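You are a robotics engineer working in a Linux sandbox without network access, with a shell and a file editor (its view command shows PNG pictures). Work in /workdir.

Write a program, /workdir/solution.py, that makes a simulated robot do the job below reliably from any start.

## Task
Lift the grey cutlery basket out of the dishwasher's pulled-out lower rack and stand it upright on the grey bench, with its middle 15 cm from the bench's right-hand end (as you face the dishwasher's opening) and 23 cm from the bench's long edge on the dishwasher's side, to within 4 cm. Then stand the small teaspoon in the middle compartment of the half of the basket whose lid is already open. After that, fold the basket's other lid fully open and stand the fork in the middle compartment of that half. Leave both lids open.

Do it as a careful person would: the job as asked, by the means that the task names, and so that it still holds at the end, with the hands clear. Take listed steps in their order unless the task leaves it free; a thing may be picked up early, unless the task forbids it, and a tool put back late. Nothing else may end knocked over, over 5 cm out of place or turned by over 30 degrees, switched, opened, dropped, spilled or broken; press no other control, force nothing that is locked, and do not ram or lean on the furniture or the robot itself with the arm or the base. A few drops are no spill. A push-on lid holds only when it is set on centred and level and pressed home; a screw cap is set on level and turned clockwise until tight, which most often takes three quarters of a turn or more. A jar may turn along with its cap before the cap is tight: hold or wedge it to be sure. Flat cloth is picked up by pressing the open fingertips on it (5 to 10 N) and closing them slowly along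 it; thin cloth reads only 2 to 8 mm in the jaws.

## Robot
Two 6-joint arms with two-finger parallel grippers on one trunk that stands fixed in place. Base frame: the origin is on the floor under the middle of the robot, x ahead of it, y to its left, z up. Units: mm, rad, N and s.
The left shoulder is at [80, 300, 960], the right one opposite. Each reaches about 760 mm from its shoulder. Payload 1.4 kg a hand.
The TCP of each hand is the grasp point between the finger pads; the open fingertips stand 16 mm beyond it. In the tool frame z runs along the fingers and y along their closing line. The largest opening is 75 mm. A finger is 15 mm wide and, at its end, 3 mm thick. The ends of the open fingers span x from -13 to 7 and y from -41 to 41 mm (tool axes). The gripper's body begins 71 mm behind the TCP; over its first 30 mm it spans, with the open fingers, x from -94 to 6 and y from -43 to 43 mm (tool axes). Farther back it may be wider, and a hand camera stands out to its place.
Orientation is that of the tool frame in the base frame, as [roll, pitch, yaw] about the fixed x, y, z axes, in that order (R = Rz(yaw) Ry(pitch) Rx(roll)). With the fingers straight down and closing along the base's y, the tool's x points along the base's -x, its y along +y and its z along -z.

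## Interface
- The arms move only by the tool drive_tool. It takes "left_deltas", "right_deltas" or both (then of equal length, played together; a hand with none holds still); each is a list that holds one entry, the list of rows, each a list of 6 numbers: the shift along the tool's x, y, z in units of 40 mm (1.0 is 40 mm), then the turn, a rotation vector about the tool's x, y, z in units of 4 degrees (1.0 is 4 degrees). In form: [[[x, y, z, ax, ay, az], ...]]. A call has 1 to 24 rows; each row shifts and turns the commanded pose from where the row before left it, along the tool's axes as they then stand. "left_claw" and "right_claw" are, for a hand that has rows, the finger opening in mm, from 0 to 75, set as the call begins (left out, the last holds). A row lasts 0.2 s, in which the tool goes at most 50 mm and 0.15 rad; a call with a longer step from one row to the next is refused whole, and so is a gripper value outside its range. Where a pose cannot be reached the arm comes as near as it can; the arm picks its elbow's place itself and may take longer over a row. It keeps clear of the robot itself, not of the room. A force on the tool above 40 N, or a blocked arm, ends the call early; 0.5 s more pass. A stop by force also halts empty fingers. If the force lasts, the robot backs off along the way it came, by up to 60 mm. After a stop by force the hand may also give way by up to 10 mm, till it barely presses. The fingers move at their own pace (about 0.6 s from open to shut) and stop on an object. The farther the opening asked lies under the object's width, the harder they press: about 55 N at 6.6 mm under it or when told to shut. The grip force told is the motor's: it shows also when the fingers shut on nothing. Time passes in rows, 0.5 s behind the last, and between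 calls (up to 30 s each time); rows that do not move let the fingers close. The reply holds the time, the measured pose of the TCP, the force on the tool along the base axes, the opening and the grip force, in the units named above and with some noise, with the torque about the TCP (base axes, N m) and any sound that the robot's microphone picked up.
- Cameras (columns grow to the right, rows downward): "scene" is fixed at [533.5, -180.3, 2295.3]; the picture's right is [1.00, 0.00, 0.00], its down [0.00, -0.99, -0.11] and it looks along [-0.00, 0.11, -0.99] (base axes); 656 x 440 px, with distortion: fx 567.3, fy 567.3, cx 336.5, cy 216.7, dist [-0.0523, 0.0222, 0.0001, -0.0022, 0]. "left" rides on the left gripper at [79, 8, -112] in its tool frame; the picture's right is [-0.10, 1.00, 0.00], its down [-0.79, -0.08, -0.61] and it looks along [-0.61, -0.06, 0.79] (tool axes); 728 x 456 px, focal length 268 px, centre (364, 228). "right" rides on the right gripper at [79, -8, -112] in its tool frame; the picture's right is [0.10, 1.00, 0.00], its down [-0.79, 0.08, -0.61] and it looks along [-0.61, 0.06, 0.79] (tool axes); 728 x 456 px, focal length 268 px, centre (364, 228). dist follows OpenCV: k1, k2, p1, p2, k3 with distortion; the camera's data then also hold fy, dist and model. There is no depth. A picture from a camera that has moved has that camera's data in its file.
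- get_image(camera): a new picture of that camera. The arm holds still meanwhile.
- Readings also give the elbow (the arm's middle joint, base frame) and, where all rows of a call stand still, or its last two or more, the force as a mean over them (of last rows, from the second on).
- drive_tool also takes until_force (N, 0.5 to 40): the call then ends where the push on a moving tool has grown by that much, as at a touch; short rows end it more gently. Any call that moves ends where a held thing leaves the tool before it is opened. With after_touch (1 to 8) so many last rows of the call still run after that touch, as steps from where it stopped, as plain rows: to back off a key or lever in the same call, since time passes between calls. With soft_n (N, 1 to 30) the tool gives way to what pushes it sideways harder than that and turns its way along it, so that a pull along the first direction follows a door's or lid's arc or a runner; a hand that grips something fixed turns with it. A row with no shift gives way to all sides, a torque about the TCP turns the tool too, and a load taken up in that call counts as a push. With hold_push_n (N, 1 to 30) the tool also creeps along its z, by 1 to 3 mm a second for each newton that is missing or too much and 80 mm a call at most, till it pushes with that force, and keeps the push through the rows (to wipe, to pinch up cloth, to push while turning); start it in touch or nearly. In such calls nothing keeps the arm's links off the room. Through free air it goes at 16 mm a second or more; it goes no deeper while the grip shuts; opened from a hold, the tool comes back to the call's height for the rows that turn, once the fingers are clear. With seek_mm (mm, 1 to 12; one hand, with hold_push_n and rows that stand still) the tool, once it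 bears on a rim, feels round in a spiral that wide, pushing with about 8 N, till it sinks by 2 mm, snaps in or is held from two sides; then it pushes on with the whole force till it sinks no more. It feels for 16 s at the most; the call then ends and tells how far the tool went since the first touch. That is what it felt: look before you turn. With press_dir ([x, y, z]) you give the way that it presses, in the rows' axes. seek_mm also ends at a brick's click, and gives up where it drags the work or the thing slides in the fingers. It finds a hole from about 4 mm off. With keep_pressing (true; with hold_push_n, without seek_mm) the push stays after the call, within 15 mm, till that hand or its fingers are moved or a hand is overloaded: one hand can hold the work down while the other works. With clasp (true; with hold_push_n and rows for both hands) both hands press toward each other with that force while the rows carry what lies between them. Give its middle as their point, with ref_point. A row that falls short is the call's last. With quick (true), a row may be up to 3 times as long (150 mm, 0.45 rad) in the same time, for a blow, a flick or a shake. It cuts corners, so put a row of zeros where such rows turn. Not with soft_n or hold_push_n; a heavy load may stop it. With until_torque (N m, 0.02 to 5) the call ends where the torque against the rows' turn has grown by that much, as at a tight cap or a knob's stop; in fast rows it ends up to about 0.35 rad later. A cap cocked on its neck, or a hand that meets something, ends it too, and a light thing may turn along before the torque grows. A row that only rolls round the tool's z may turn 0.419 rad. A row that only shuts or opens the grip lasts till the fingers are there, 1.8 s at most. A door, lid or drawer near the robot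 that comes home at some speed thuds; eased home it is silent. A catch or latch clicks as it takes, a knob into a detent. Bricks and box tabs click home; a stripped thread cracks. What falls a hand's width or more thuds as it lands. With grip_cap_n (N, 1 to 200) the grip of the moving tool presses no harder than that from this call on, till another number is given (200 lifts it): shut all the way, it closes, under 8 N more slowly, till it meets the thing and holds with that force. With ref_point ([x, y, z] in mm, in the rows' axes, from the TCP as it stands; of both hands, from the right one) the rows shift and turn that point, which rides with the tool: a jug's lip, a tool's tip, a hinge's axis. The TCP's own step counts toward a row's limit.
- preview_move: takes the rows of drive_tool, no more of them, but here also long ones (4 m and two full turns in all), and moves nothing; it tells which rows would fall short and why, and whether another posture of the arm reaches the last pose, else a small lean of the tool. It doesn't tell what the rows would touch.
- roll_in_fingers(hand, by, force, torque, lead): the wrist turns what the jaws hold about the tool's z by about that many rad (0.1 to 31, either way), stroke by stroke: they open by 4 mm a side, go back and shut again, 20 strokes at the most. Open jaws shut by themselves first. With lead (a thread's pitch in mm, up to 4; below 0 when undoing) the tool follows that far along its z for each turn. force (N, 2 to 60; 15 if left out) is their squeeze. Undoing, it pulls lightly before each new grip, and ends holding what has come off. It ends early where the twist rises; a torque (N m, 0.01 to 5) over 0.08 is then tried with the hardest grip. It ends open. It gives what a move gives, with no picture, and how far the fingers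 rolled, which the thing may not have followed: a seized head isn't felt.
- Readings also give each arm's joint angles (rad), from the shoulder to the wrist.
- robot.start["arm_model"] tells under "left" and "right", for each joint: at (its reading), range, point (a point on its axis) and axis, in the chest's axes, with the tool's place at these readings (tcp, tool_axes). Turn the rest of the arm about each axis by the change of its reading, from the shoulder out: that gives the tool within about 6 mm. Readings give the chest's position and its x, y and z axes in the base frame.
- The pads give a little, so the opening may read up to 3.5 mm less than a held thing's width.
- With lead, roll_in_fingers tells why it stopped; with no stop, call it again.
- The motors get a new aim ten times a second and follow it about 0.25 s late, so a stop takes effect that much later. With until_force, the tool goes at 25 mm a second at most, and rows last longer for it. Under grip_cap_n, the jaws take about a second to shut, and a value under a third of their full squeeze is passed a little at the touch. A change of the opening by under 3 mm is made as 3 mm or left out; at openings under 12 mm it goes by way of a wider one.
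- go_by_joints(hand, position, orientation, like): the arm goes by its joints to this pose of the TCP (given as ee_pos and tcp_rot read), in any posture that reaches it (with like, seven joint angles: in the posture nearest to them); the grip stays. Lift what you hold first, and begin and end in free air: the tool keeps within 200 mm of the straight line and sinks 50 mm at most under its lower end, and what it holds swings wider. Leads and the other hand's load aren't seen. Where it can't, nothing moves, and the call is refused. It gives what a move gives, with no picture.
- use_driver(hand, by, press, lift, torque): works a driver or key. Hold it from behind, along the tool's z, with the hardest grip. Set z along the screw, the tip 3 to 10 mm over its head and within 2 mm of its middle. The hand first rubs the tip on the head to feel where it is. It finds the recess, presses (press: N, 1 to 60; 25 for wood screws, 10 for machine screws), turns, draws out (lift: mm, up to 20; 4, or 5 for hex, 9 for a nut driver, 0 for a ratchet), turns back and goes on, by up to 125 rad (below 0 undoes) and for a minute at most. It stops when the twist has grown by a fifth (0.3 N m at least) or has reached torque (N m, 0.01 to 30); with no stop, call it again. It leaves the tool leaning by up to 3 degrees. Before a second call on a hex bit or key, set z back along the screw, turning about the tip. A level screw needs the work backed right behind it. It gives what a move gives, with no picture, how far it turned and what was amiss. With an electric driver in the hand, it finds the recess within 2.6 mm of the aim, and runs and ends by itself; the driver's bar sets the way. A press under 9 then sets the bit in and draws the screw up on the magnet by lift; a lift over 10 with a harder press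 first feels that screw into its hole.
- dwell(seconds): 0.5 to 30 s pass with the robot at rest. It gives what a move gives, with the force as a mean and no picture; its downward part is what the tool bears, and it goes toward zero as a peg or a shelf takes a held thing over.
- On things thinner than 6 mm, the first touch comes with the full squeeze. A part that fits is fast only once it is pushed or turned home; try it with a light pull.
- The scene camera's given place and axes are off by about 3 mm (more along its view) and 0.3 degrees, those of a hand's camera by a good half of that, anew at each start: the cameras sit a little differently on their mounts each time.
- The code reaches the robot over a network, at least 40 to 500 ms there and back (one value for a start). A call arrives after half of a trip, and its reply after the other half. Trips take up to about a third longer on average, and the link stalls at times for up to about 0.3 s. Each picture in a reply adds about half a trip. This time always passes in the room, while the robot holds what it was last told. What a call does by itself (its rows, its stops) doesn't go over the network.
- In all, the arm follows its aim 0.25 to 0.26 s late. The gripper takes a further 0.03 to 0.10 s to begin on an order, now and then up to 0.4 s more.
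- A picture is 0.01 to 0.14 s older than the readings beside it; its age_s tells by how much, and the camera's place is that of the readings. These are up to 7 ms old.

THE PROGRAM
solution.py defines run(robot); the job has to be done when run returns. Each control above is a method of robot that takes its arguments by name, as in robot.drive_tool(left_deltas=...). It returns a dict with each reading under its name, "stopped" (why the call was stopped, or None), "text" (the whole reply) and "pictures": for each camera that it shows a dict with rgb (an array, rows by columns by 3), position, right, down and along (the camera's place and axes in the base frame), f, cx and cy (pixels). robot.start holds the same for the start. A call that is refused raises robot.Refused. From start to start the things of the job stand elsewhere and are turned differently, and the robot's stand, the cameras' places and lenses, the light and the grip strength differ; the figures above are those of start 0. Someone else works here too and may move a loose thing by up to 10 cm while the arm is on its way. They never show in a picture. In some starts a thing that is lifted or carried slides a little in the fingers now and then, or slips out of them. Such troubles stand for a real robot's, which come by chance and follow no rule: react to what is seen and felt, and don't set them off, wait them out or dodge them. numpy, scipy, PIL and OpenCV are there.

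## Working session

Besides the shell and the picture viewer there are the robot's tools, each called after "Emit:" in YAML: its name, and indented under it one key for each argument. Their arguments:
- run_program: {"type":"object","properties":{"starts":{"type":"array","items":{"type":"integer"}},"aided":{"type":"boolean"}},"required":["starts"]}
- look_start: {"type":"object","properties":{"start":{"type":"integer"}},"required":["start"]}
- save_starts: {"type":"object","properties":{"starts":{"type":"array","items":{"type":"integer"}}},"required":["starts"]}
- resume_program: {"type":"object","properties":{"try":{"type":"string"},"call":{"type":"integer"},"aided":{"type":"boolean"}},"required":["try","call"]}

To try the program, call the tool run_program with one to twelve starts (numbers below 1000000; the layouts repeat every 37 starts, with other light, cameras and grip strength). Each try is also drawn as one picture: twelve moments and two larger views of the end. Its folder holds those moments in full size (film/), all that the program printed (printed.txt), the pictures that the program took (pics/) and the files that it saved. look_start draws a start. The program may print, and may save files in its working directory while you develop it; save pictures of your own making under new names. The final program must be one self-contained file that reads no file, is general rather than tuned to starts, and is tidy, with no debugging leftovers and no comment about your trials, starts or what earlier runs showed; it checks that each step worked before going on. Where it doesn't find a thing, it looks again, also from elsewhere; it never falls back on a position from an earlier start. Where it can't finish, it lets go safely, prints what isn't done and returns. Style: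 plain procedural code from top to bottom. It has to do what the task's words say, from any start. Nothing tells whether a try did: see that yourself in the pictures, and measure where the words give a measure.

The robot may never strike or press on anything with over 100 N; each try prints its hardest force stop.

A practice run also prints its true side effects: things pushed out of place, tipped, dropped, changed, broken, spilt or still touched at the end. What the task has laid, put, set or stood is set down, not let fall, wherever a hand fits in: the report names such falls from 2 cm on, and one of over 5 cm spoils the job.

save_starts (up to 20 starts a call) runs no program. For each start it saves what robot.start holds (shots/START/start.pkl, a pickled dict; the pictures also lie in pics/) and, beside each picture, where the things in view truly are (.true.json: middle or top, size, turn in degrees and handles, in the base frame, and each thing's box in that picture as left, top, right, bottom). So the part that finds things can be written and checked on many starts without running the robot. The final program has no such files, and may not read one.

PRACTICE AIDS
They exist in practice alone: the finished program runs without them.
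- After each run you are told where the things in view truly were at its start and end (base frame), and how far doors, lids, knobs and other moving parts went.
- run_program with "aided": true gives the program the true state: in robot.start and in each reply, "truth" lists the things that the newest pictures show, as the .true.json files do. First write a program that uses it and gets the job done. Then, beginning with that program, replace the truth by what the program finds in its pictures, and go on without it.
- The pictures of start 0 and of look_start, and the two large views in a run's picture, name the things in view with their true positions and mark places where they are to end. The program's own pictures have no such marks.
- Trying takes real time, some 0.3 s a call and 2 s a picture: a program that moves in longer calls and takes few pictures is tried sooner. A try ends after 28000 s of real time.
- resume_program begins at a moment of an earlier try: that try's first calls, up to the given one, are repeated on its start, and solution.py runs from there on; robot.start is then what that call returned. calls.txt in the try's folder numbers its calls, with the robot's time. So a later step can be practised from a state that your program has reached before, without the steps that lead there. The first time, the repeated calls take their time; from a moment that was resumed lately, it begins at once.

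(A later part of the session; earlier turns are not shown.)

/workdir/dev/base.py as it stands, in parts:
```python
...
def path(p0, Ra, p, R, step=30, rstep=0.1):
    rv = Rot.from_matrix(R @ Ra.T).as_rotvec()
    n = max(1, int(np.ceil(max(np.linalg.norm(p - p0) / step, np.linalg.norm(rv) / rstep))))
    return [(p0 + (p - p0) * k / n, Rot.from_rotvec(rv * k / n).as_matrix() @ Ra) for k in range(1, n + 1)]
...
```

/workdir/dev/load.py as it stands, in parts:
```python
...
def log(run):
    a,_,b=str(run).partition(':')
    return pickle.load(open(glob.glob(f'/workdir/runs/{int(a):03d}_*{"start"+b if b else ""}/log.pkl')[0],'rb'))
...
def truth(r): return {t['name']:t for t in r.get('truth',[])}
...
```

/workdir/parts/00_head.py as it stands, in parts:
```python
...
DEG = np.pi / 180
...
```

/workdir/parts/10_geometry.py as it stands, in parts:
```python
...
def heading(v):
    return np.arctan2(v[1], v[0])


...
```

```bash
cd /workdir; cat parts/25_cutlery*; cat dev/load.py dev/v1.py dev/v2.py dev/t35.py dev/t16.py; ls; ls runs 2>/dev/null | tail -5
```

```text
# ---------------------------------------------------------------- finding the cutlery

def outline_of(name):
    """Points all round a piece of cutlery, in its own frame, and their outward normals."""
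    shape = CUTLERY[name]
    loop = np.vstack([shape, shape[::-1] * [1, -1, 1], shape[:1]])
    run = np.r_[0, np.cumsum(norm(np.diff(loop, axis=0), axis=1))]
    places = np.arange(0, run[-1], 2.5)
    points, ahead = (np.stack([np.interp(places + more, run, column) for column in loop.T], 1) for more in (0, 0.1))
    return points, unit((ahead - points)[:, [1, 0, 2]] * [-1, 1, 0])


def outline_strength(cam, points, normals, poses, width):
    """For each pose, how well the picture has an edge all along the outline and a calm surface beyond."""
    edge, beside = (project(cam, apply_each(poses, spots)) for spots in (points, points + width * normals))
    inside, outside, beyond = (sample(cam['light'], edge + out * (beside - edge)) for out in (-1, 1, 3))
    shading = outside - beyond
    signs = np.nan_to_num(np.tanh(norm(inside - outside - 0.8 * shading, axis=2)) - np.tanh(norm(shading, axis=2)))
    headward = points[:, 0] > np.percentile(points[:, 0], 58)
    parts = np.array([np.average(signs, 1, 1e-6 + (1 + 3 * normals[:, 0] ** 2) * (side * points[:, 1] > 0) * end)
                      for side in (1, -1) for end in (headward, ~headward)])
    return parts.mean(0) - 0.7 * parts.std(0)


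def fit_outline(cam, points, normals, pose, spread):
    """The pose near a guess at which the outline fits best, and its strength; spread is in the pose's axes."""
    pixel = norm(pose[:3, 3] - cam['pose'][:3, 3]) / cam['lens'][0, 0]
    random, middle, deviation = np.random.default_rng(0), np.zeros(6), np.diag(spread)
    for width in np.geomspace(max(2.6, pixel), np.clip(2 * pixel, 1, max(1.65, pixel)), 9):
        tries = middle + random.normal(size=(400, 6)) @ deviation
        strength = outline_strength(cam, points, normals, pose @ pose_of(tries[:, :3], spin(tries[:, 3:])), width)
        best = tries[np.argsort(0.002 * np.square(tries / spread).sum(1) - strength)[:30]]
        middle, deviation = best.mean(0), np.linalg.cholesky(np.cov(best.T) + np.diag(np.square(spread)) * 1e-4).T
    pose = pose @ pose_of(middle[:3], spin(middle[3:]))
    return pose, outline_strength(cam, points, normals, pose[None], width)[0]


def track_piece(cam, name, pose, pivot, spread):
    """Like fit_outline, for as much of a piece as is in view; spread is about a pivot in the piece's frame."""
    points, normals = outline_of(name)
    seen = in_view(cam, project(cam, apply(pose, points + 5 * normals))) & in_view(cam, project(cam, apply(pose, points + [6, 0, 0])))
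    if seen.sum() < 30:
        return pose, 0
    found, strength = fit_outline(cam, points[seen] - pivot, normals[seen], pose @ pose_of(pivot), spread)
    return found @ pose_of(-pivot), strength


def within_bench(places):
    """How far each place is inside the bench's edges."""
    along, across = np.moveaxis(apply(inv(WORLD['bench']), places)[..., :2], -1, 0)
    return np.min([along, across, BENCH_WIDTH - across], 0)


def bare_bench(cam, places):
    """Whether each place is on the bench top and not hidden from the camera by the robot, the dishwasher or the basket."""
    eye, bare = cam['pose'][:3, 3], within_bench(places) > 2
    inverses, sizes = around_basket(cam['name'], 'bench', *CUTLERY)
    body, size = box(WORLD['basket'], (-90, 90), (-120, 120), (0, 135))
    for inverse, size in zip([*inverses, inv(body)], [*sizes, size]):
        size, start, way = size + 8, apply(inverse, eye), (places[::3, ::3] - eye) @ inverse[:3, :3].T + 1e-6
        enter, leave = np.sort([(-size - start) / way, (size - start) / way], 0)
        passes = np.maximum(enter.max(-1), 0) > np.minimum(leave.min(-1), 1)
        bare &= np.kron(passes, np.ones((3, 3), bool))[:len(places), :len(places)]
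    return bare


def find_cutlery(cam, centre, reach, height_doubt):
    """(merit, name, pose) of what looks like a fork or a teaspoon within reach of a place, the likeliest first."""
    step = 2.0
    span = np.arange(-reach - 120, reach + 120, step)
    places = np.stack([*np.meshgrid(span + centre[0], span + centre[1]), np.full((len(span), len(span)), BENCH_TOP)], -1)
    view = sample(cam['light'], project(cam, places + [0, 0, 7]))
    known = np.isfinite(view).all(2) & bare_bench(cam, places)
    if not known.any():
        return []
    view[~known] = np.median(view[known], 0)
    ground = cv2.medianBlur(np.uint8(np.clip(view * 36, 0, 255)), 25) / 36
    odd = np.float32(np.tanh(norm(view - ground, axis=2) / 0.8) * known)
    allowed = known & (norm(places[..., :2] - centre[:2], axis=2) < reach) & (within_bench(places) > 20)
    finds = []
    for name in CUTLERY:
        matches, tried = [], []
        for yaw in np.arange(0, 360, 4) * DEG:
            body = np.zeros((115, 115), np.uint8)
            cv2.fillPoly(body, [np.int32(((outline_of(name)[0] @ turn(2, yaw).T)[:, :2] / step + 57) * 16)], 1, shift=4)
            ring = cv2.dilate(body, np.ones((11, 11))) - cv2.dilate(body, np.ones((3, 3)))
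            score = cv2.filter2D(odd, -1, np.float32(body / body.sum() - 1.5 * ring / ring.sum())) * allowed
            matches.append((score.max(), places.reshape(-1, 3)[score.argmax()], yaw))
        for score, place, yaw in sorted(matches, key=lambda match: -match[0]):
            if len(tried) < 4 and score > 0.1 and all(norm(place - p) > 40 or np.cos(yaw - y) < 0.9 for p, y in tried):
                tried.append((place, yaw))
                pose, strength = fit_outline(cam, *outline_of(name), upright(place, yaw), [7, 3, height_doubt, 1e-3, 1e-3, 0.05])
                finds.append((strength * (1.15 if name == 'fork' else 1), name, pose))
    distinct = []
    for find in sorted(finds, key=lambda find: -find[0]):
        if all((np.abs(apply(inv(pose), find[2][:3, 3])[:2]) > [90, 20]).any() for _, _, pose in distinct):
            distinct.append(find)
    return distinct
"""Loads the parts into one namespace, for offline tests."""
import glob,pickle,json,sys,time
for f in sorted(glob.glob('/workdir/parts/[0-9]*.py')): exec(compile(open(f).read(),f,'exec'))
np.set_printoptions(precision=1,suppress=True,linewidth=170)
def shot(s):
    st=pickle.load(open(f'/workdir/shots/{s}/start.pkl','rb'));t={}
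    for c in ('left','right','scene'): t.update({x['name']:x for x in json.load(open(f'/workdir/shots/{s}/pics/000_{c}.true.json'))['things']})
    return st,t
def grid(ims,cols):
    H=max(i.shape[0] for i in ims);W=max(i.shape[1] for i in ims)
    M=np.zeros((H*((len(ims)+cols-1)//cols),W*cols,3),np.uint8)
    for k,i in enumerate(ims): M[k//cols*H:k//cols*H+i.shape[0],k%cols*W:k%cols*W+i.shape[1]]=i
    return M
def bgr(rgb,sc=1,gamma=1):
    im=np.uint8(255*(np.clip(np.nan_to_num(rgb),0,255)/255)**gamma)[:,:,::-1]
    return np.ascontiguousarray(cv2.resize(im,None,fx=sc,fy=sc,interpolation=cv2.INTER_CUBIC if sc>1 else cv2.INTER_AREA))
def draw(img,c,P,col=(0,0,255),sc=1):
    P=np.asarray(P,float);Q=np.concatenate([np.linspace(a,b,12) for a,b in zip(P,P[1:])]) if len(P)>1 else P
    ok=apply(inv(c['pose']),Q)[:,2]>5
    uv=(project(c,Q[ok])+.5)*sc-.5
    if len(uv)>1: cv2.polylines(img,[np.int32(np.clip(uv,-1e4,1e4)*16)],False,col,1,cv2.LINE_AA,4)
    elif len(uv): cv2.circle(img,tuple(np.int32(uv[0]*16).tolist()),32,col,-1,cv2.LINE_AA,4)
def ticks(im,x0,y0,res,step=20):
    im=np.ascontiguousarray(im)
    for x in range(int(np.ceil(x0/step)*step),int(x0+im.shape[1]*res),step):
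        cv2.putText(im,str(x),(int((x-x0)/res),10),0,.35,(0,255,255))
        for y in range(int(np.ceil(y0/step)*step),int(y0+im.shape[0]*res),step):
            cv2.drawMarker(im,(int((x-x0)/res),int((y-y0)/res)),(0,0,255),cv2.MARKER_CROSS,5);cv2.putText(im,str(y),(0,int((y-y0)/res)),0,.35,(0,255,255))
    return im
def wrapd(a): return (a+180)%360-180
def log(run):
    a,_,b=str(run).partition(':')
    return pickle.load(open(glob.glob(f'/workdir/runs/{int(a):03d}_*{"start"+b if b else ""}/log.pkl')[0],'rb'))
def shots_of(run):
    st,L=log(run);out=[]
    for e in L:
        if e['call']=='get_image':
            n=e['args']['camera'];c=camera_of(e['reply'],n);c.update(name=n,e=e)
            if n!='scene': NOW.update(e['now']);c['q']=read_joints(n);c['read']=read_pose(n)
            out.append(c)
    return out
def truth(r): return {t['name']:t for t in r.get('truth',[])}
def dots(im,c,P,col=(0,0,255),sc=1):
    for uv in project(c,P): cv2.circle(im,tuple(np.int32(np.clip(((uv+.5)*sc-.5)*16,-3e4,3e4)).tolist()),12,col,-1,cv2.LINE_AA,4)
def draw_basket(im,c,B,sc=1,col=(0,0,255)):
    y=np.linspace(-112.2,112.2,15);z=BAR_MIDDLE+5.7-BAR_BOW*(y/POST)**2
    for x in(-10.2,10.2): draw(im,c,apply(B,np.vstack([[x,-112.2,131],np.c_[0*y+x,y,z],[x,112.2,131]])),col,sc)
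    draw(im,c,apply(B,[[81,-112,127],[81,112,127],[-81,112,127],[-81,-112,127],[81,-112,127]]),(0,255,0),sc)
class Replay:
    """Feeds logged pictures to look()."""
    def __init__(s): s.e=None
    def get_image(s,camera): return s.e['reply']
def replay_looks(run):
    st,L=log(run);R=Replay();NOW.update(st);WORLD.update(robot=R,lying={},standing={})
    c=camera_of(st,'scene');WORLD['washer'],WORLD['basket']=find_dishwasher(c);WORLD['bench']=find_bench(c,WORLD['washer']);WORLD['lids']={1:0,-1:LID_OPEN}
    for h in SIDE: ARM[h]=dict(offset=np.zeros(6),claw=75,load=NO_LOAD,sightings=[],mount=inv(read_pose(h))@camera_of(st,h)['pose'])
    for e in L:
        if e['call']=='get_image' and e['args']['camera']!='scene':
            R.e=e;NOW.update(e['now']);h=e['args']['camera'];c=look(h);c.update(name=h,e=e);yield c
def logged_cam(L,k):
    """The picture of call k as look() gave it (pose with the offsets of the following call)."""
    e=L[k];h=e['args']['camera'];c=camera_of(e['reply'],h);nx=L[min(k+1,len(L)-1)];c.update(e=e,world=nx['world'],arm=nx['arm'])
    if h=='scene': c['pose']=nx['world'].get('scene camera',c['pose']);return c
    m=nx['arm'][h]['mount'];read=c['pose']@inv(m);hide_hand(c,read,e['now'][h+'_opening']);c['q']=joints_for(h,read)
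    c['tool']=tool_at(h,c['q']+nx['arm'][h]['offset']);c['pose']=c['tool']@m;return c
def all_cams(run):
    st,L=log(run);return [logged_cam(L,k) for k,e in enumerate(L) if e['call']=='get_image']
def limits(hand,P,boxes,claw,load=NO_LOAD,n=4):
    q=joints_to_reach(hand,P)[None];c,r=arm_balls(hand,q+ARM[hand]['offset'],claw,load);nh=len(hand_balls(claw));out=[]
    G=np.array([box_distance((boxes[0][k:k+1],boxes[1][k:k+1]),c)[0]-r for k in range(len(boxes[0]))])
    for k in np.argsort(G.min(1))[:n]:
        b=G[k].argmin();nm='hand%s'%hand_balls(claw)[b].round() if b<nh else 'load' if b<nh+len(load) else 'limb%d'%(b-nh-len(load))
        out.append('%.0f %s~box%s'%(G[k,b],nm,(2*boxes[1][k]).round()))
    return ' | '.join(out)+' joints %.0f'%(joint_room(q)[0]/DEG)
def state(L,k):
    e=L[k];WORLD.clear();WORLD.update(e['world']);ARM.update(e['arm']);NOW.update(e['now'])
from load import *
run=sys.argv[1];sel=eval('np.s_['+(sys.argv[2] if len(sys.argv)>2 else ':')+']');sc=float(sys.argv[3]) if len(sys.argv)>3 else 1
C=all_cams(run);ims=[]
for k in np.atleast_1d(np.arange(len(C))[list(sel) if isinstance(sel,tuple) else sel]):
    c=C[k];W=c['world'];im=bgr(c['rgb'],sc,.7)
    if 'basket' in W:
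        draw_basket(im,c,W['basket'],sc)
        for h in (1,-1): draw(im,c,apply(hinge(W['basket'],h,W['lids'][h]),[[0,-99,0],[70,-99,0],[70,-20,0],[79,-20,0],[79,20,0],[70,20,0],[70,99,0],[0,99,0]]),(255,128,0),sc)
    for n,P in W['lying'].items(): dots(im,c,apply(P,outline_of(n)[0][::2]),(0,255,255),sc)
    if c['name']!='scene' and c['arm'][c['name']]['holds'] in CUTLERY: dots(im,c,apply(c['tool'],c['arm'][c['name']]['load'][:,:3]),(255,0,255),sc)
    cv2.putText(im,f"{k} #{c['e']['n']} {c['name']} {'/'.join(c['e']['where'][-3:-2])}",(4,14),0,.5,(0,0,255),1);ims.append(im)
    print(k,c['e']['n'],c['name'],c['e']['where'][2:],'B',W['basket'][:3,3] if 'basket' in W else '',round(heading(W['basket'][:,0])/DEG,1) if 'basket' in W else '',np.array(list(W['lids'].values()))/DEG,c['arm'][c['name']]['offset']/DEG if c['name']!='scene' else '')
cv2.imwrite('view/a.png',grid(ims,max(2,int(1800/ims[0].shape[1]))))
from load import *
st,L=log(sys.argv[1]);a=int(sys.argv[2]);b=int(sys.argv[3]) if len(sys.argv)>3 else None
for e in L[a:b]:
    r=e['reply']
    if e['call']=='drive_tool':
        h='left' if 'left_deltas' in e['args'] else 'right'
        NOW.update(r);ARM.update(e['arm']);T,A=tool_now(h),tool_aimed(h)
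        print(e['n'],h[0],'/'.join(e['where'][-4:-1]),len(e['args'][h+'_deltas'][0]),'t',r['t'],T[:3,3],'err',T[:3,3]-A[:3,3],spin_vector(T[:3,:3]@A[:3,:3].T)/DEG,'bias',ARM[h]['bias']/DEG,r[h+'_opening'],r[h+'_force'],r['stopped'] or '',r.get('sound',''))
    else: print(e['n'],e['call'],e['args'])
from t16 import *
for s in map(int,sys.argv[1:]):
    t=setup(s);true_cutlery(t);t0=time.time();print('== start',s)
    try: hand,grip,stand=plan_carry()
    except Setback as e: print(e);continue
    WORLD['basket']=upright(stand[:3,3],heading(stand[:,0]))
    if not basket_at_goal():
        hand,grip,stand=plan_carry();WORLD['basket']=upright(stand[:3,3],heading(stand[:,0]))
    print(' time %.1f'%(time.time()-t0),'lid %.1f %s'%plan_lid(1)[:2])
    for n in CUTLERY:
        if n=='fork': WORLD['lids'][1]=LID_OPEN;WORLD['standing']={'teaspoon':-1};WORLD['lying'].pop('teaspoon',None)
        if n not in WORLD['lying']: print('  no',n);continue
        o=standing_options(n);marks=[pick_marks(h,n,WORLD['lying'][n][None],g[None]).max() for _,h,g in o];t0=time.time()
        print('  ',n,' '.join('%.0f%s%.0f/%.0f%s' % (m, h[0], np.arcsin(-g[2, 2]) / DEG, apply(g, FINGERTIP)[0], 'u' if g[2, 0] < 0 else '') for m, h, g in o),'direct %.0f'%max(marks),end=' ')
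        m,h,g,p=plan_relay(n,o);print('relay %.0f'%m,h,p[:2,3],round(heading(p[:,0])/DEG),'%.1fs'%(time.time()-t0))
from load import *
def setup(s):
    st,t=shot(s);NOW.update(st);WORLD.clear();WORLD.update(lying={},standing={},lids={1:0,-1:LID_OPEN})
    for h in SIDE:
        ARM[h]=dict(offset=np.zeros(6),claw=75,load=NO_LOAD,holds=None,trail=[],sightings=[],mount=inv(read_pose(h))@camera_of(st,h)['pose'])
        T=tool_at(h,PARKED);NOW[h+'_ee_pos']=T[:3,3];NOW[h+'_tcp_rot']=Rotation.from_matrix(T[:3,:3]).as_euler('xyz');rest_where_it_is(h)
    c=camera_of(st,'scene');WORLD['washer'],WORLD['basket']=find_dishwasher(c);WORLD['bench']=find_bench(c,WORLD['washer'])
    return t
def true_cutlery(t):
    for n in CUTLERY:
        if n in t:
            c=np.array(t[n]['centre']);h=np.array(t[n]['handles'][0]);WORLD['lying'][n]=upright([c[0],c[1],710],heading(c-h))
__pycache__
dev
parts
pics
runs
shots
solution.py
start0
view
013_start21
014_start21
014_start5
015_start21
015_start5
```

```bash
cd /workdir; ls runs/015_start5 runs/015_start5/film; cat runs/015_start5/printed.txt | head -120
```

```text
runs/015_start5:
calls.txt
film
film.png
log.pkl
pics
printed.txt
solution.py

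runs/015_start5/film:
00_0s.png
01_38s.png
02_84s.png
03_117s.png
04_180s.png
05_280s.png
06_419s.png
07_533s.png
08_630s.png
09_715s.png
10_812s.png
11_984s.png
find teaspoon [508.5 211.2 710. ] {'teaspoon': array([506.4, 194.5]), 'fork': array([319.7, 306. ])}
stand [333.  -71.7 710. ] -105.0 worth 24.70343017578125 24.70343017578125 23.716814692820414 6
carry right [-57.   0.   0.] 1.0 6.0 [333.  -71.7 710. ] -105.0 23.716814692820414
21 lifted r t 52.9 p [ 694.4 -284.9 1214.1] err [  4.6   1.  -35.7] [-0.5  5.7  0.4] F [-2.3, -0.4, -4.4] open 13.2
24 foot miss [ -1.9  -1.4 204.3] r t 63.2 p [ 343.2  -58.2 1127. ] err [  2.6  -1.6 -10.7] [-1.1  2.5 -0.7] F [-3.1, -0.9, -2.9] open 13.2
held miss [-2.8  4.4 -0. ] 1.2007931714109006
26 foot miss [ -0.7   0.2 189.7] r t 64.8 p [ 348.3  -60.8 1112.3] err [  3.1  -1.3 -11. ] [-1.1  2.7 -0.4] F [-0.6, 0.8, -3.0] open 13.2
27 foot miss [ -1.1  -0.3 131.3] r t 66.3 p [ 348.1  -61.7 1053.9] err [ 2.1 -1.9 -9.8] [-1.   2.8 -0.3] F [0.3, 0.5, 0.0] open 13.2
held miss [-0.8  6.8 -0. ] 2.3395952147994814
29 foot miss [-2.9  1.1 73.3] r t 68.3 p [348.  -67.7 995.9] err [  0.1  -1.4 -11.5] [-0.9  3.  -0.3] F [0.0, 0.3, 1.1] open 13.0
30 foot miss [-1.6  1.7 32.1] r t 69.6 p [348.7 -67.4 954.7] err [-2.1 -0.  -9.4] [-0.8  2.9 -0.2] F [-0.5, -0.3, 1.0] open 13.0
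40 touch r t 78.9 p [350.9 -68.1 930.6] err [ 0.1 -0.7  6.5] [1.  0.6 0.3] F [-2.3, -0.4, 4.6] open 13.0
41 righted r t 80.9 p [347.6 -87.9 926.9] err [ 2.7  1.5 10.1] [1.4 0.1 0.7] F [0.8, 2.4, 4.5] open 13.2
42 let go r t 82.4 p [344.8 -90.5 917.9] err [-0.2 -1.1  1.1] [ 0.5 -0.1  0.4] F [-0.9, 0.7, 1.9] open 36.2
lids [ 1.8 90.2]
teaspoon options 12l48/-48 11l56/-48 11l64/-48 [-205.2 -205.2 -205.2]
relay teaspoon 34.00315475463867 left [481.5 220.1 710. ] -100.1 [-0.5  0.  -0.9]
teaspoon seen [503.2 194.8 709.8] 136.43056744208855
teaspoon tracked [506.4 192.8 706.7] 136.4102065069502 0.47977125000245446
65 touch l t 126.2 p [519.6 179.2 725.9] err [ 0.6 -1.7  5.4] [-0.3 -0.2 -0.1] F [-1.2, 1.2, 4.6] open 49.9
sits [-20.9  -0.8  19. ] [-17.4   0.   15.9] 6.2
in hand 0.71 [-0.4  1.7 -2.8] [1.1 2.5 1.1] tip [-0.1  2.9 -5.9]
teaspoon options 12l48/-48 11l56/-48 11l64/-48 [30 30 30]
teaspoon seen [477.7 218.1 709.2] -99.24308496020075
teaspoon tracked [474.8 221.  709.5] -98.58146870992837 0.03464658575429427
Setback: the teaspoon is not where it was
find teaspoon [415.5 175.7 710. ] {'fork': array([318.8, 304.3]), 'teaspoon': array([413.6, 158.9])}
teaspoon options 12l48/-48 11l56/-48 11l64/-48 [-10.3  -7.2   0. ]
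relay teaspoon 30.673938751220703 left [441.4 140.2 710. ] -120.10000000000001 [ 0.  0. -1.]
teaspoon seen [412.  158.1 707.1] -100.3015176020386
teaspoon tracked [415.7 158.1 708.9] -100.76825970711121 0.39208981273612753
119 touch l t 220.5 p [421.1 182.6 722.6] err [ 0.8 -0.1  7.8] [ 0.2 -0.2 -0.1] F [-2.7, 1.0, 6.7] open 49.9
sits [-24.9   2.2  14.2] [-25.   0.  16.] 6.2
in hand 0.68 [-0.8  1.6 -1.2] [1.5 0.8 2.2] tip [-0.8  4.1 -2.1]
teaspoon options 12l48/-48 11l56/-48 11l64/-48 [ 3.1 30.  30. ]
teaspoon seen [437.7 139.9 708. ] -120.49525324867423
teaspoon tracked [439.7 142.6 707.5] -120.18669444199432 0.4264634140757222
153 touch l t 268.5 p [471.7 188.5 732.9] err [ 4.6 -1.2  4.5] [-0.1 -1.3 -0.1] F [-4.8, -0.9, 2.3] open 49.9
Setback: the left hand does not hold the teaspoon: it is 0.0 mm open
find teaspoon [443.3 157.2 710. ] {'fork': array([319.5, 303.1]), 'teaspoon': array([441.4, 139.7])}
teaspoon options 12l48/-48 11l56/-48 11l64/-48 [-2.7 30.  30. ]
teaspoon seen [438.4 139.4 708.5] -121.07454277576115
teaspoon tracked [439.5 142.2 707.1] -120.5015362182537 0.4389051011066346
180 touch l t 323.1 p [466.6 190.6 723.8] err [-0.6  1.5  7.8] [-0.4  1.   0.2] F [-7.4, 0.4, 5.2] open 49.9
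sits [-55.6  -0.4  16.5] [-54.5   0.   18.9] 7.4
in hand 0.71 [ 3.1  1.7 -1.6] [2.5 1.6 0.3] tip [ 3.3  1.7 -3.6]
Setback: the left arm was stopped: stopped in row 3 (left hand): the held thing left the tool; the commanded pose is now the measured one
find teaspoon [485.6 146.9 710. ] {'fork': array([329.4, 298.7]), 'teaspoon': array([485.5, 134.1])}
teaspoon options 12l48/-48 11l56/-48 11l64/-48 [-205.2 -205.2 -205.2]
relay teaspoon 28.242889404296875 left [561.5 219.9 710. ] -80.10000000000002 [ 0.  0. -1.]
teaspoon seen [489.  132.7 705.7] -141.3799143121613
teaspoon tracked [483.9 131.4 706.3] -141.72389145267073 0.47397348127322936
210 touch l t 381.8 p [504.2 146.1 733.7] err [ 0.6 -0.7  5.4] [-0.2 -0.4  0. ] F [-1.5, -0.2, 2.2] open 49.9
sits [-25.3   1.1  27.4] [-25.   0.  16.] 6.2
in hand 0.57 [ 1.5  0.1 -4.3] [-0.2  6.4 -0.9] tip [  2.   -1.  -12.3]
teaspoon options 12l48/-48 11l56/-48 11l64/-48 [30 30 30]
teaspoon seen [565.7 222.6 696.5] -80.2732486293511
teaspoon tracked [562.  220.6 697.7] -80.22987939068582 0.3709385171845967
237 touch l t 424.6 p [553.8 276.3 730.2] err [1.4 0.  7.9] [-0.3 -0.   0. ] F [-8.3, -1.1, 4.5] open 50.2
sits [-56.4   3.   32.7] [-56.5   0.   18.6] 8.2
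in hand 0.63 [-4.   1.5 -3.8] [1.  5.3 0.1] tip [ -3.6   1.5 -10.3]
in hand 0.34 [-4.5  0.7 -2.6] [0.9 3.1 0.1] tip [-4.1  0.7 -6.4]
standing 11.735443115234375 [-52.7 -12.2 133.1]
253 foot [-37.6   1.9 150.2] l t 454.4 p [342.9 -27.5 983.4] err [-1.3  0.3 -0.2] [-0.1  0.1  0.1] F [-2.9, 0.9, -1.5] open 8.2
255 foot [-37.4   3.4 105.7] l t 457.0 p [343.6 -27.9 938.8] err [-0.5 -0.1  0.3] [-0.1 -0.2 -0.1] F [0.8, -0.3, 1.8] open 8.2
257 foot [-38.9   3.7  59.7] l t 459.7 p [346.5 -29.7 892.8] err [-0.   1.4 -0.8] [-0.1 -0.2 -0.1] F [2.5, -2.5, 0.9] open 8.2
258 foot [-37.5   3.7  26.3] l t 461.2 p [345.9 -30.9 859.3] err [-0.6  0.2  0.7] [-0.2 -0.4 -0.1] F [0.4, -0.1, 1.7] open 8.2
265 touch [-34.8   7.9   3.6] l t 467.9 p [348.2 -33.3 836.3] err [ 1.7 -2.3  5.8] [-0.8 -0.9 -0.2] F [0.1, -0.6, 2.8] open 8.2
lids [ 1.  88.8]
lid plan 33.440766285422754 right [-54.8   7.7 -13.8]
280 swept r t 499.8 p [ 336.8 -101.2  914.3] err [ 0.8 -0.5 -0.3] [-0.3  0.1  0. ] F [-1.5, -2.3, 3.1] open 0.0
lids [86.5 88.8]
fork options 13r48/-72 13r56/-72 13r64/-72 13r74/-72 13r74/-72u 13r48/-56 13r56/-56 13r64/-56 13r74/-56 12r48/-56u 12r56/-56u 12r64/-56u 12r48/-72u 12r64/-72u 11r56/-72u 10l56/-72 10l64/-72 [-205.2 -205.2 -205.2 -205.2 -205.2 -205.2 -205.2 -205.2 -205.2 -205.2 -205.2 -205.2 -205.2 -205.2 -205.2  -27.5  -43.9]
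relay fork 34.51690673828125 left [321.6 260.4 710. ] -100.1 [ 0.  0. -1.]
fork seen [316.1 304.4 709.4] -19.874885738951075
fork tracked [316.  307.  709.7] -19.890781283710346 0.37292555629064894
297 touch l t 532.5 p [287.4 317.7 722.9] err [0.6 0.1 7.2] [-0.  -0.3 -0.3] F [-2.5, -1.3, 12.2] open 49.7
sits [-29.1   1.4  13.3] [-31.   0.  16.] 8.2
in hand 0.55 [-0.5 -0.7 -0. ] [-0.8  0.3  1.6] tip [-0.4  2.4 -0.5]
fork options 13r48/-72 13r56/-72 13r64/-72 13r74/-72 13r74/-72u 13r48/-56 13r56/-56 13r64/-56 13r74/-56 12r48/-56u 12r56/-56u 12r64/-56u 12r48/-72u 12r64/-72u 11r56/-72u 10l56/-72 10l64/-72 [-205.2 -205.2 -205.2 -205.2 -205.2 -205.2 -205.2 -205.2 -205.2 -205.2 -205.2 -205.2 -205.2 -205.2 -205.2   30.    30. ]
fork seen [316.7 259.8 706.6] -100.93635086670781
fork tracked [317.3 263.6 707.2] -101.72823180273839 0.29521011229307387
329 touch l t 580.0 p [332.2 339.8 723.7] err [-0.9 -0.1  7.7] [-0.6  0.5 -0. ] F [-2.2, -0.9, 6.7] open 49.9
sits [-77.4  -2.1  16.4] [-78.    0.   18.9] 10.1
in hand 0.58 [0.6 3.7 0.4] [ 1.1 -0.9  1.8] tip [0.3 6.3 2. ]
in hand 0.39 [ 1.7 -0.6 -1.4] [-1.1  0.6 -1.1] tip [ 1.9 -2.  -2.4]
Setback: the basket is not where it was
find fork [319.6 281.5 710. ] {'fork': array([316.6, 262.8])}
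fork options 13r48/-72 13r56/-72 13r64/-72 13r74/-72 13r74/-72u 13r48/-56 13r56/-56 13r64/-56 13r74/-56 12r48/-56u 12r56/-56u 12r64/-56u 12r48/-72u 12r64/-72u 11r56/-72u 10l56/-72 10l64/-72 [-205.2 -205.2 -205.2 -205.2 -205.2 -205.2 -205.2 -205.2 -205.2 -205.2 -205.2 -205.2 -205.2 -205.2 -205.2   30.    30. ]
fork seen [314.2 262.7 708. ] -101.72482999570846
fork tracked [315.6 266.3 707.7] -102.43421815655627 0.29966744662921185
377 touch l t 667.1 p [332.1 342.3 724. ] err [-0.3 -0.1  7.5] [-0.4  0.1 -0.2] F [-2.0, -2.1, 6.7] open 49.9
sits [-76.8  -3.1  16.1] [-78.    0.   18.9] 10.1
Setback: the left arm was stopped: stopped in row 7 (left hand): the held thing left the tool; the commanded pose is now the measured one
find fork [321.6 291.3 710. ] {'fork': array([321.5, 280.6])}
fork options 13r48/-72 13r56/-72 13r64/-72 13r74/-72 13r74/-72u 13r48/-56 13r56/-56 13r64/-56 13r74/-56 12r48/-56u 12r56/-56u 12r64/-56u 12r48/-72u 12r64/-72u 11r56/-72u 10l56/-72 10l64/-72 [-205.2 -205.2 -205.2 -205.2 -205.2 -205.2 -205.2 -205.2 -205.2 -205.2 -205.2 -205.2 -205.2 -205.2 -205.2   30.    30. ]
fork seen [318.9 280.  706.6] -102.32063481047604
fork tracked [320.1 282.3 707.3] -103.01048355148846 0.31028231385054184
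400 touch l t 717.3 p [337.8 357.8 724.1] err [ 0.1 -0.5  8. ] [-0.2  0.6  0.4] F [-1.9, -1.8, 5.8] open 49.9
sits [-78.    1.4  16.6] [-78.    0.   18.9] 10.1
Setback: the left arm was stopped: stopped in row 5 (left hand): the held thing left the tool; the commanded pose is now the measured one
find fork [319.2 289.4 710. ] {'fork': array([315.1, 276.4])}
fork options 13r48/-72 13r56/-72 13r64/-72 13r74/-72 13r74/-72u 13r48/-56 13r56/-56 13r64/-56 13r74/-56 12r48/-56u 12r56/-56u 12r64/-56u 12r48/-72u 12r64/-72u 11r56/-72u 10l56/-72 10l64/-72 [-205.2 -205.2 -205.2 -205.2 -205.2 -205.2 -205.2 -205.2 -205.2 -205.2 -205.2 -205.2 -205.2 -205.2 -205.2   30.    30. ]
fork seen [316.2 278.  706.9] -104.15033934705605
fork tracked [317.  281.4 707.1] -104.60658225143197 0.2306767926948185
422 touch l t 765.3 p [336.7 358.  724. ] err [0.1 1.2 8.1] [-0.4  0.5  0.1] F [-2.5, -1.6, 6.1] open 49.7
sits [-78.3  -2.   16.9] [-78.    0.   18.9] 10.1
in hand 0.59 [1.  3.8 0.7] [ 1.2 -0.5  2. ] tip [0.8 6.8 1.5]
in hand 0.39 [ 0.9 -0.2  1. ] [-0.1 -0.6 -0.8] tip [ 0.6 -1.5  2.1]
Setback: the basket is not where it was
find fork [321.5 292.2 710. ] {'fork': array([320.9, 280.2])}
fork options 13r48/-72 13r56/-72 13r64/-72 13r74/-72 13r74/-72u 13r48/-56 13r56/-56 13r64/-56 13r74/-56 12r48/-56u 12r56/-56u 12r64/-56u 12r48/-72u 12r64/-72u 11r56/-72u 10l56/-72 10l64/-72 [-205.2 -205.2 -205.2 -205.2 -205.2 -205.2 -205.2 -205.2 -205.2 -205.2 -205.2 -205.2 -205.2 -205.2 -205.2   30.    30. ]
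fork seen [319.1 280.5 707.3] -103.75452253575014
fork tracked [319.5 283.5 707.6] -104.35671851788908 0.3143746719275665
466 touch l t 849.1 p [339.5 359.1 724.2] err [0.6 0.1 7.8] [-0.4 -0.1  0.1] F [-1.7, -0.8, 6.1] open 49.9
sits [-77.5  -2.3  16.4] [-78.    0.   18.9] 10.1
in hand 0.59 [1.1 3.5 0.9] [ 1.6 -0.5  1.8] tip [0.8 5.9 1.8]
in hand 0.41 [0.6 0.1 0.1] [ 0.7 -0.1 -0.5] tip [ 0.6 -1.1  0.2]
Setback: the basket is not where it was
find fork [324.2 297.2 710. ] {'fork': array([323.7, 285.9])}
```

View /workdir/start0/pics/000_scene.png

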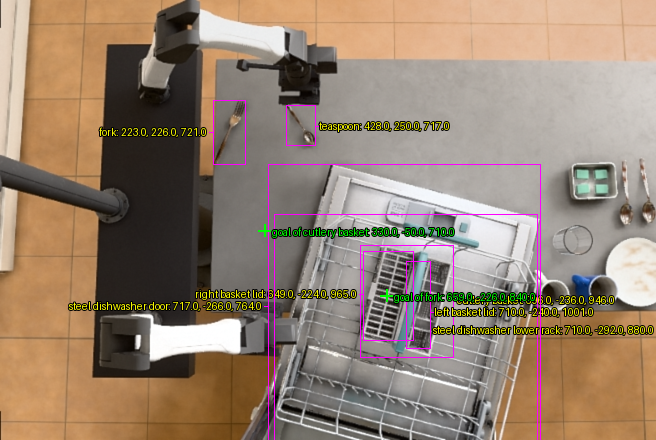

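View /workdir/runs/015_start5/film.png

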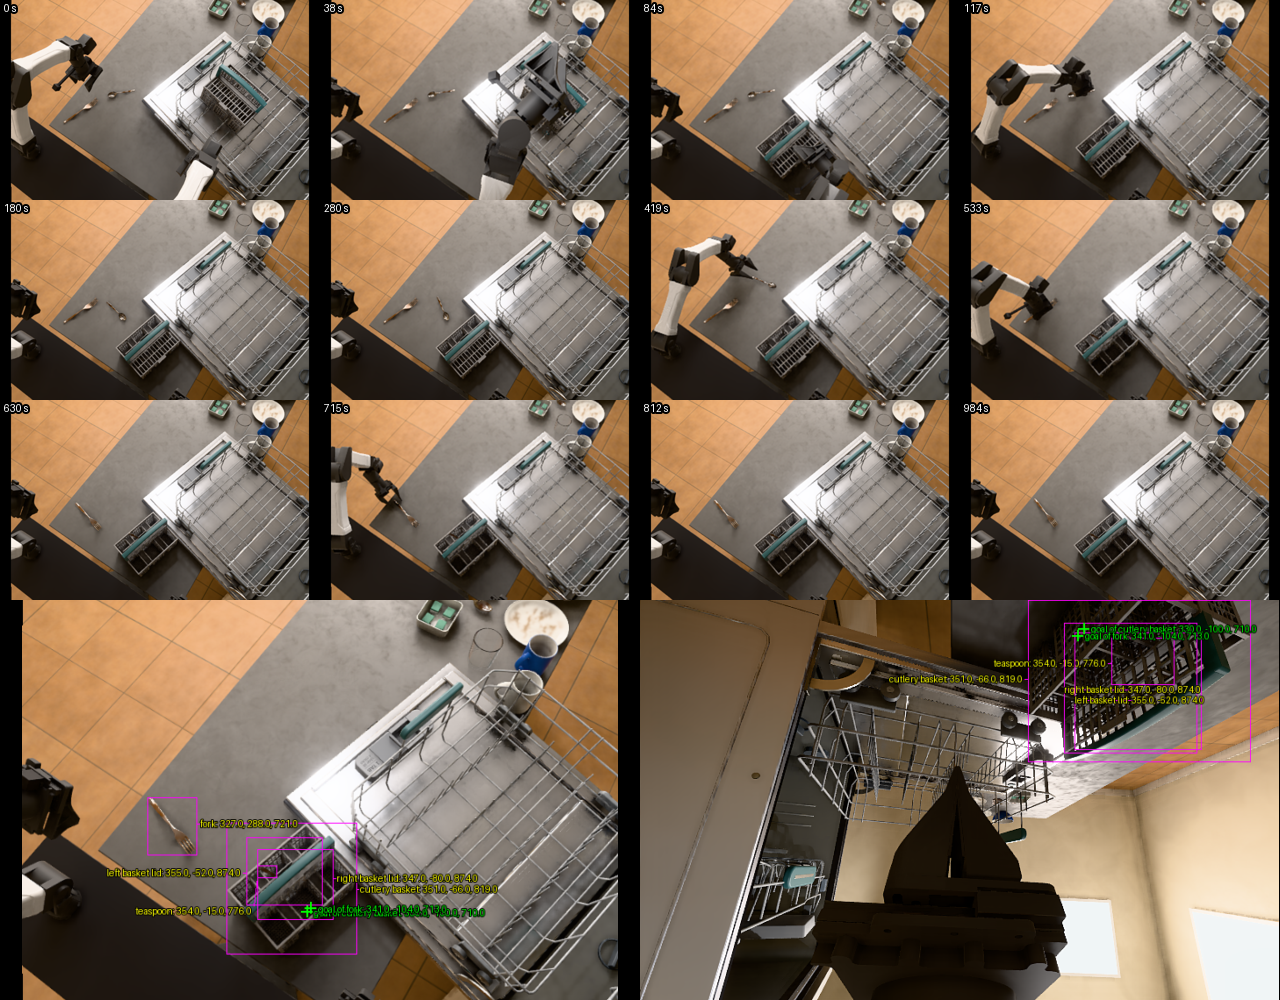

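```bash
cd /workdir; export OMP_NUM_THREADS=1 OPENBLAS_NUM_THREADS=1; python3 - <<'P'
import sys;sys.path.insert(0,'dev')
from load import *
for run in ('14:5','15:5','14:21'):
    st,L=log(run);print('==',run)
    for k,e in enumerate(L[:60]):
        t=truth(e['reply'])
        b=t.get('cutlery basket')
        if b and e['call']=='get_image':
            W=L[min(k+1,len(L)-1)]['world']
            print(e['n'],e['args'],'/'.join(e['where'][-3:-1]),b['centre'],b.get('turn'),b.get('size'),'model',W['basket'][:3,3] if 'basket' in W else None, heading(W['basket'][:,0])/DEG if 'basket' in W else None)
    print(truth(st).get('cutlery basket'))
P
```

```text
== 14:5
3 {'camera': 'scene'} survey/look_from_above [696.0, -286.0, 946.0] None [164.0, 227.0, 219.0] model [ 695.3 -277.5  837.3] 164.87429597459956
4 {'camera': 'left'} attempt/get_bearings [696.0, -286.0, 946.0] None [164.0, 227.0, 219.0] model [ 695.3 -277.5  837.3] 164.87429597459956
5 {'camera': 'right'} attempt/get_bearings [696.0, -286.0, 946.0] None [164.0, 227.0, 219.0] model [ 695.3 -277.5  837.3] 164.87429597459956
6 {'camera': 'scene'} get_bearings/look_from_above [696.0, -286.0, 946.0] None [164.0, 227.0, 219.0] model [ 695.3 -277.5  837.3] 164.87429597459956
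7 {'camera': 'scene'} find_basket/look_from_above [696.0, -286.0, 946.0] None [164.0, 227.0, 219.0] model [ 695.4 -277.5  837.2] 164.84468442711224
9 {'camera': 'right'} measure_basket/look_from [696.0, -286.0, 946.0] None [164.0, 227.0, 219.0] model [ 700.3 -292.8  836.5] 164.58281642728113
11 {'camera': 'right'} move_basket/take_basket [696.0, -286.0, 946.0] None [164.0, 227.0, 219.0] model [ 699.9 -290.2  837.5] 163.33510056164485
24 {'camera': 'scene'} set_basket_down/sight_held_basket [338.0, -59.0, 1026.0] None [164.0, 227.0, 219.0] model [ 699.9 -290.2  837.5] 163.33510056164485
27 {'camera': 'scene'} set_basket_down/sight_held_basket [342.0, -65.0, 951.0] None [164.0, 227.0, 219.0] model [ 699.9 -290.2  837.5] 163.33510056164485
{'name': 'cutlery basket', 'centre': [696.0, -286.0, 946.0], 'size': [164.0, 227.0, 219.0], 'yaw': 165.0, 'tilt': 0, 'foot_top_z': [837.0, 1056.0], 'handles': [[696.0, -286.0, 1049.0]]}
== 15:5
3 {'camera': 'scene'} survey/look_from_above [696.0, -286.0, 946.0] None [164.0, 227.0, 219.0] model [ 696.3 -279.2  837.3] 164.91615075109831
4 {'camera': 'left'} attempt/get_bearings [696.0, -286.0, 946.0] None [164.0, 227.0, 219.0] model [ 696.3 -279.2  837.3] 164.91615075109831
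5 {'camera': 'right'} attempt/get_bearings [696.0, -286.0, 946.0] None [164.0, 227.0, 219.0] model [ 696.3 -279.2  837.3] 164.91615075109831
6 {'camera': 'scene'} find_piece/look_from_above [696.0, -286.0, 946.0] None [164.0, 227.0, 219.0] model [ 696.3 -279.2  837.3] 164.91615075109831
8 {'camera': 'left'} find_piece/look_from [696.0, -286.0, 946.0] None [164.0, 227.0, 219.0] model [ 696.3 -279.2  837.3] 164.91615075109831
10 {'camera': 'scene'} find_basket/look_from_above [696.0, -286.0, 946.0] None [164.0, 227.0, 219.0] model [ 696.4 -279.5  837.3] 164.87277866916918
12 {'camera': 'right'} measure_basket/look_from [696.0, -286.0, 946.0] None [164.0, 227.0, 219.0] model [ 700.6 -292.4  836.6] 164.3330861412127
15 {'camera': 'right'} move_basket/take_basket [696.0, -286.0, 946.0] None [164.0, 227.0, 219.0] model [ 699.9 -289.4  836.5] 163.48860200357677
25 {'camera': 'scene'} set_basket_down/sight_held_basket [338.0, -66.0, 1023.0] None [164.0, 227.0, 219.0] model [ 699.9 -289.4  836.5] 163.48860200357677
28 {'camera': 'scene'} set_basket_down/sight_held_basket [342.0, -62.0, 950.0] None [164.0, 227.0, 219.0] model [ 699.9 -289.4  836.5] 163.48860200357677
46 {'camera': 'scene'} find_basket/look_from_above [348.0, -79.0, 819.0] None [164.0, 227.0, 219.0] model [346.7 -69.5 710. ] -104.84688762188063
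48 {'camera': 'left'} measure_basket/look_from [348.0, -79.0, 819.0] None [164.0, 227.0, 219.0] model [345.2 -82.4 709.6] -104.63791992689045
52 {'camera': 'left'} pick_up/look_from [348.0, -79.0, 819.0] None [164.0, 227.0, 219.0] model [345.2 -82.4 709.6] -104.63791992689045
56 {'camera': 'left'} stand_piece/pick_up [348.0, -79.0, 819.0] None [164.0, 227.0, 219.0] model [345.2 -82.4 709.6] -104.63791992689045
{'name': 'cutlery basket', 'centre': [696.0, -286.0, 946.0], 'size': [164.0, 227.0, 219.0], 'yaw': 165.0, 'tilt': 0, 'foot_top_z': [837.0, 1056.0], 'handles': [[696.0, -286.0, 1049.0]]}
== 14:21
3 {'camera': 'scene'} survey/look_from_above [696.0, -236.0, 946.0] None [164.0, 227.0, 219.0] model [ 694.1 -236.3  837. ] 165.158127140914
4 {'camera': 'left'} attempt/get_bearings [696.0, -236.0, 946.0] None [164.0, 227.0, 219.0] model [ 694.1 -236.3  837. ] 165.158127140914
5 {'camera': 'right'} attempt/get_bearings [696.0, -236.0, 946.0] None [164.0, 227.0, 219.0] model [ 694.1 -236.3  837. ] 165.158127140914
6 {'camera': 'scene'} get_bearings/look_from_above [696.0, -236.0, 946.0] None [164.0, 227.0, 219.0] model [ 694.1 -236.3  837. ] 165.158127140914
7 {'camera': 'scene'} find_basket/look_from_above [696.0, -236.0, 946.0] None [164.0, 227.0, 219.0] model [ 694.1 -236.2  837.1] 165.19558876196191
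9 {'camera': 'right'} measure_basket/look_from [696.0, -236.0, 946.0] None [164.0, 227.0, 219.0] model [ 696.2 -233.8  845.8] 165.5177142074682
22 {'camera': 'scene'} set_basket_down/sight_held_basket [344.0, -48.0, 1021.0] None [164.0, 227.0, 219.0] model [ 696.2 -233.8  845.8] 165.5177142074682
25 {'camera': 'scene'} set_basket_down/sight_held_basket [342.0, -31.0, 947.0] None [164.0, 227.0, 219.0] model [ 696.2 -233.8  845.8] 165.5177142074682
{'name': 'cutlery basket', 'centre': [696.0, -236.0, 946.0], 'size': [164.0, 227.0, 219.0], 'yaw': 165.0, 'tilt': 0, 'foot_top_z': [837.0, 1056.0], 'handles': [[696.0, -236.0, 1049.0]]}
```

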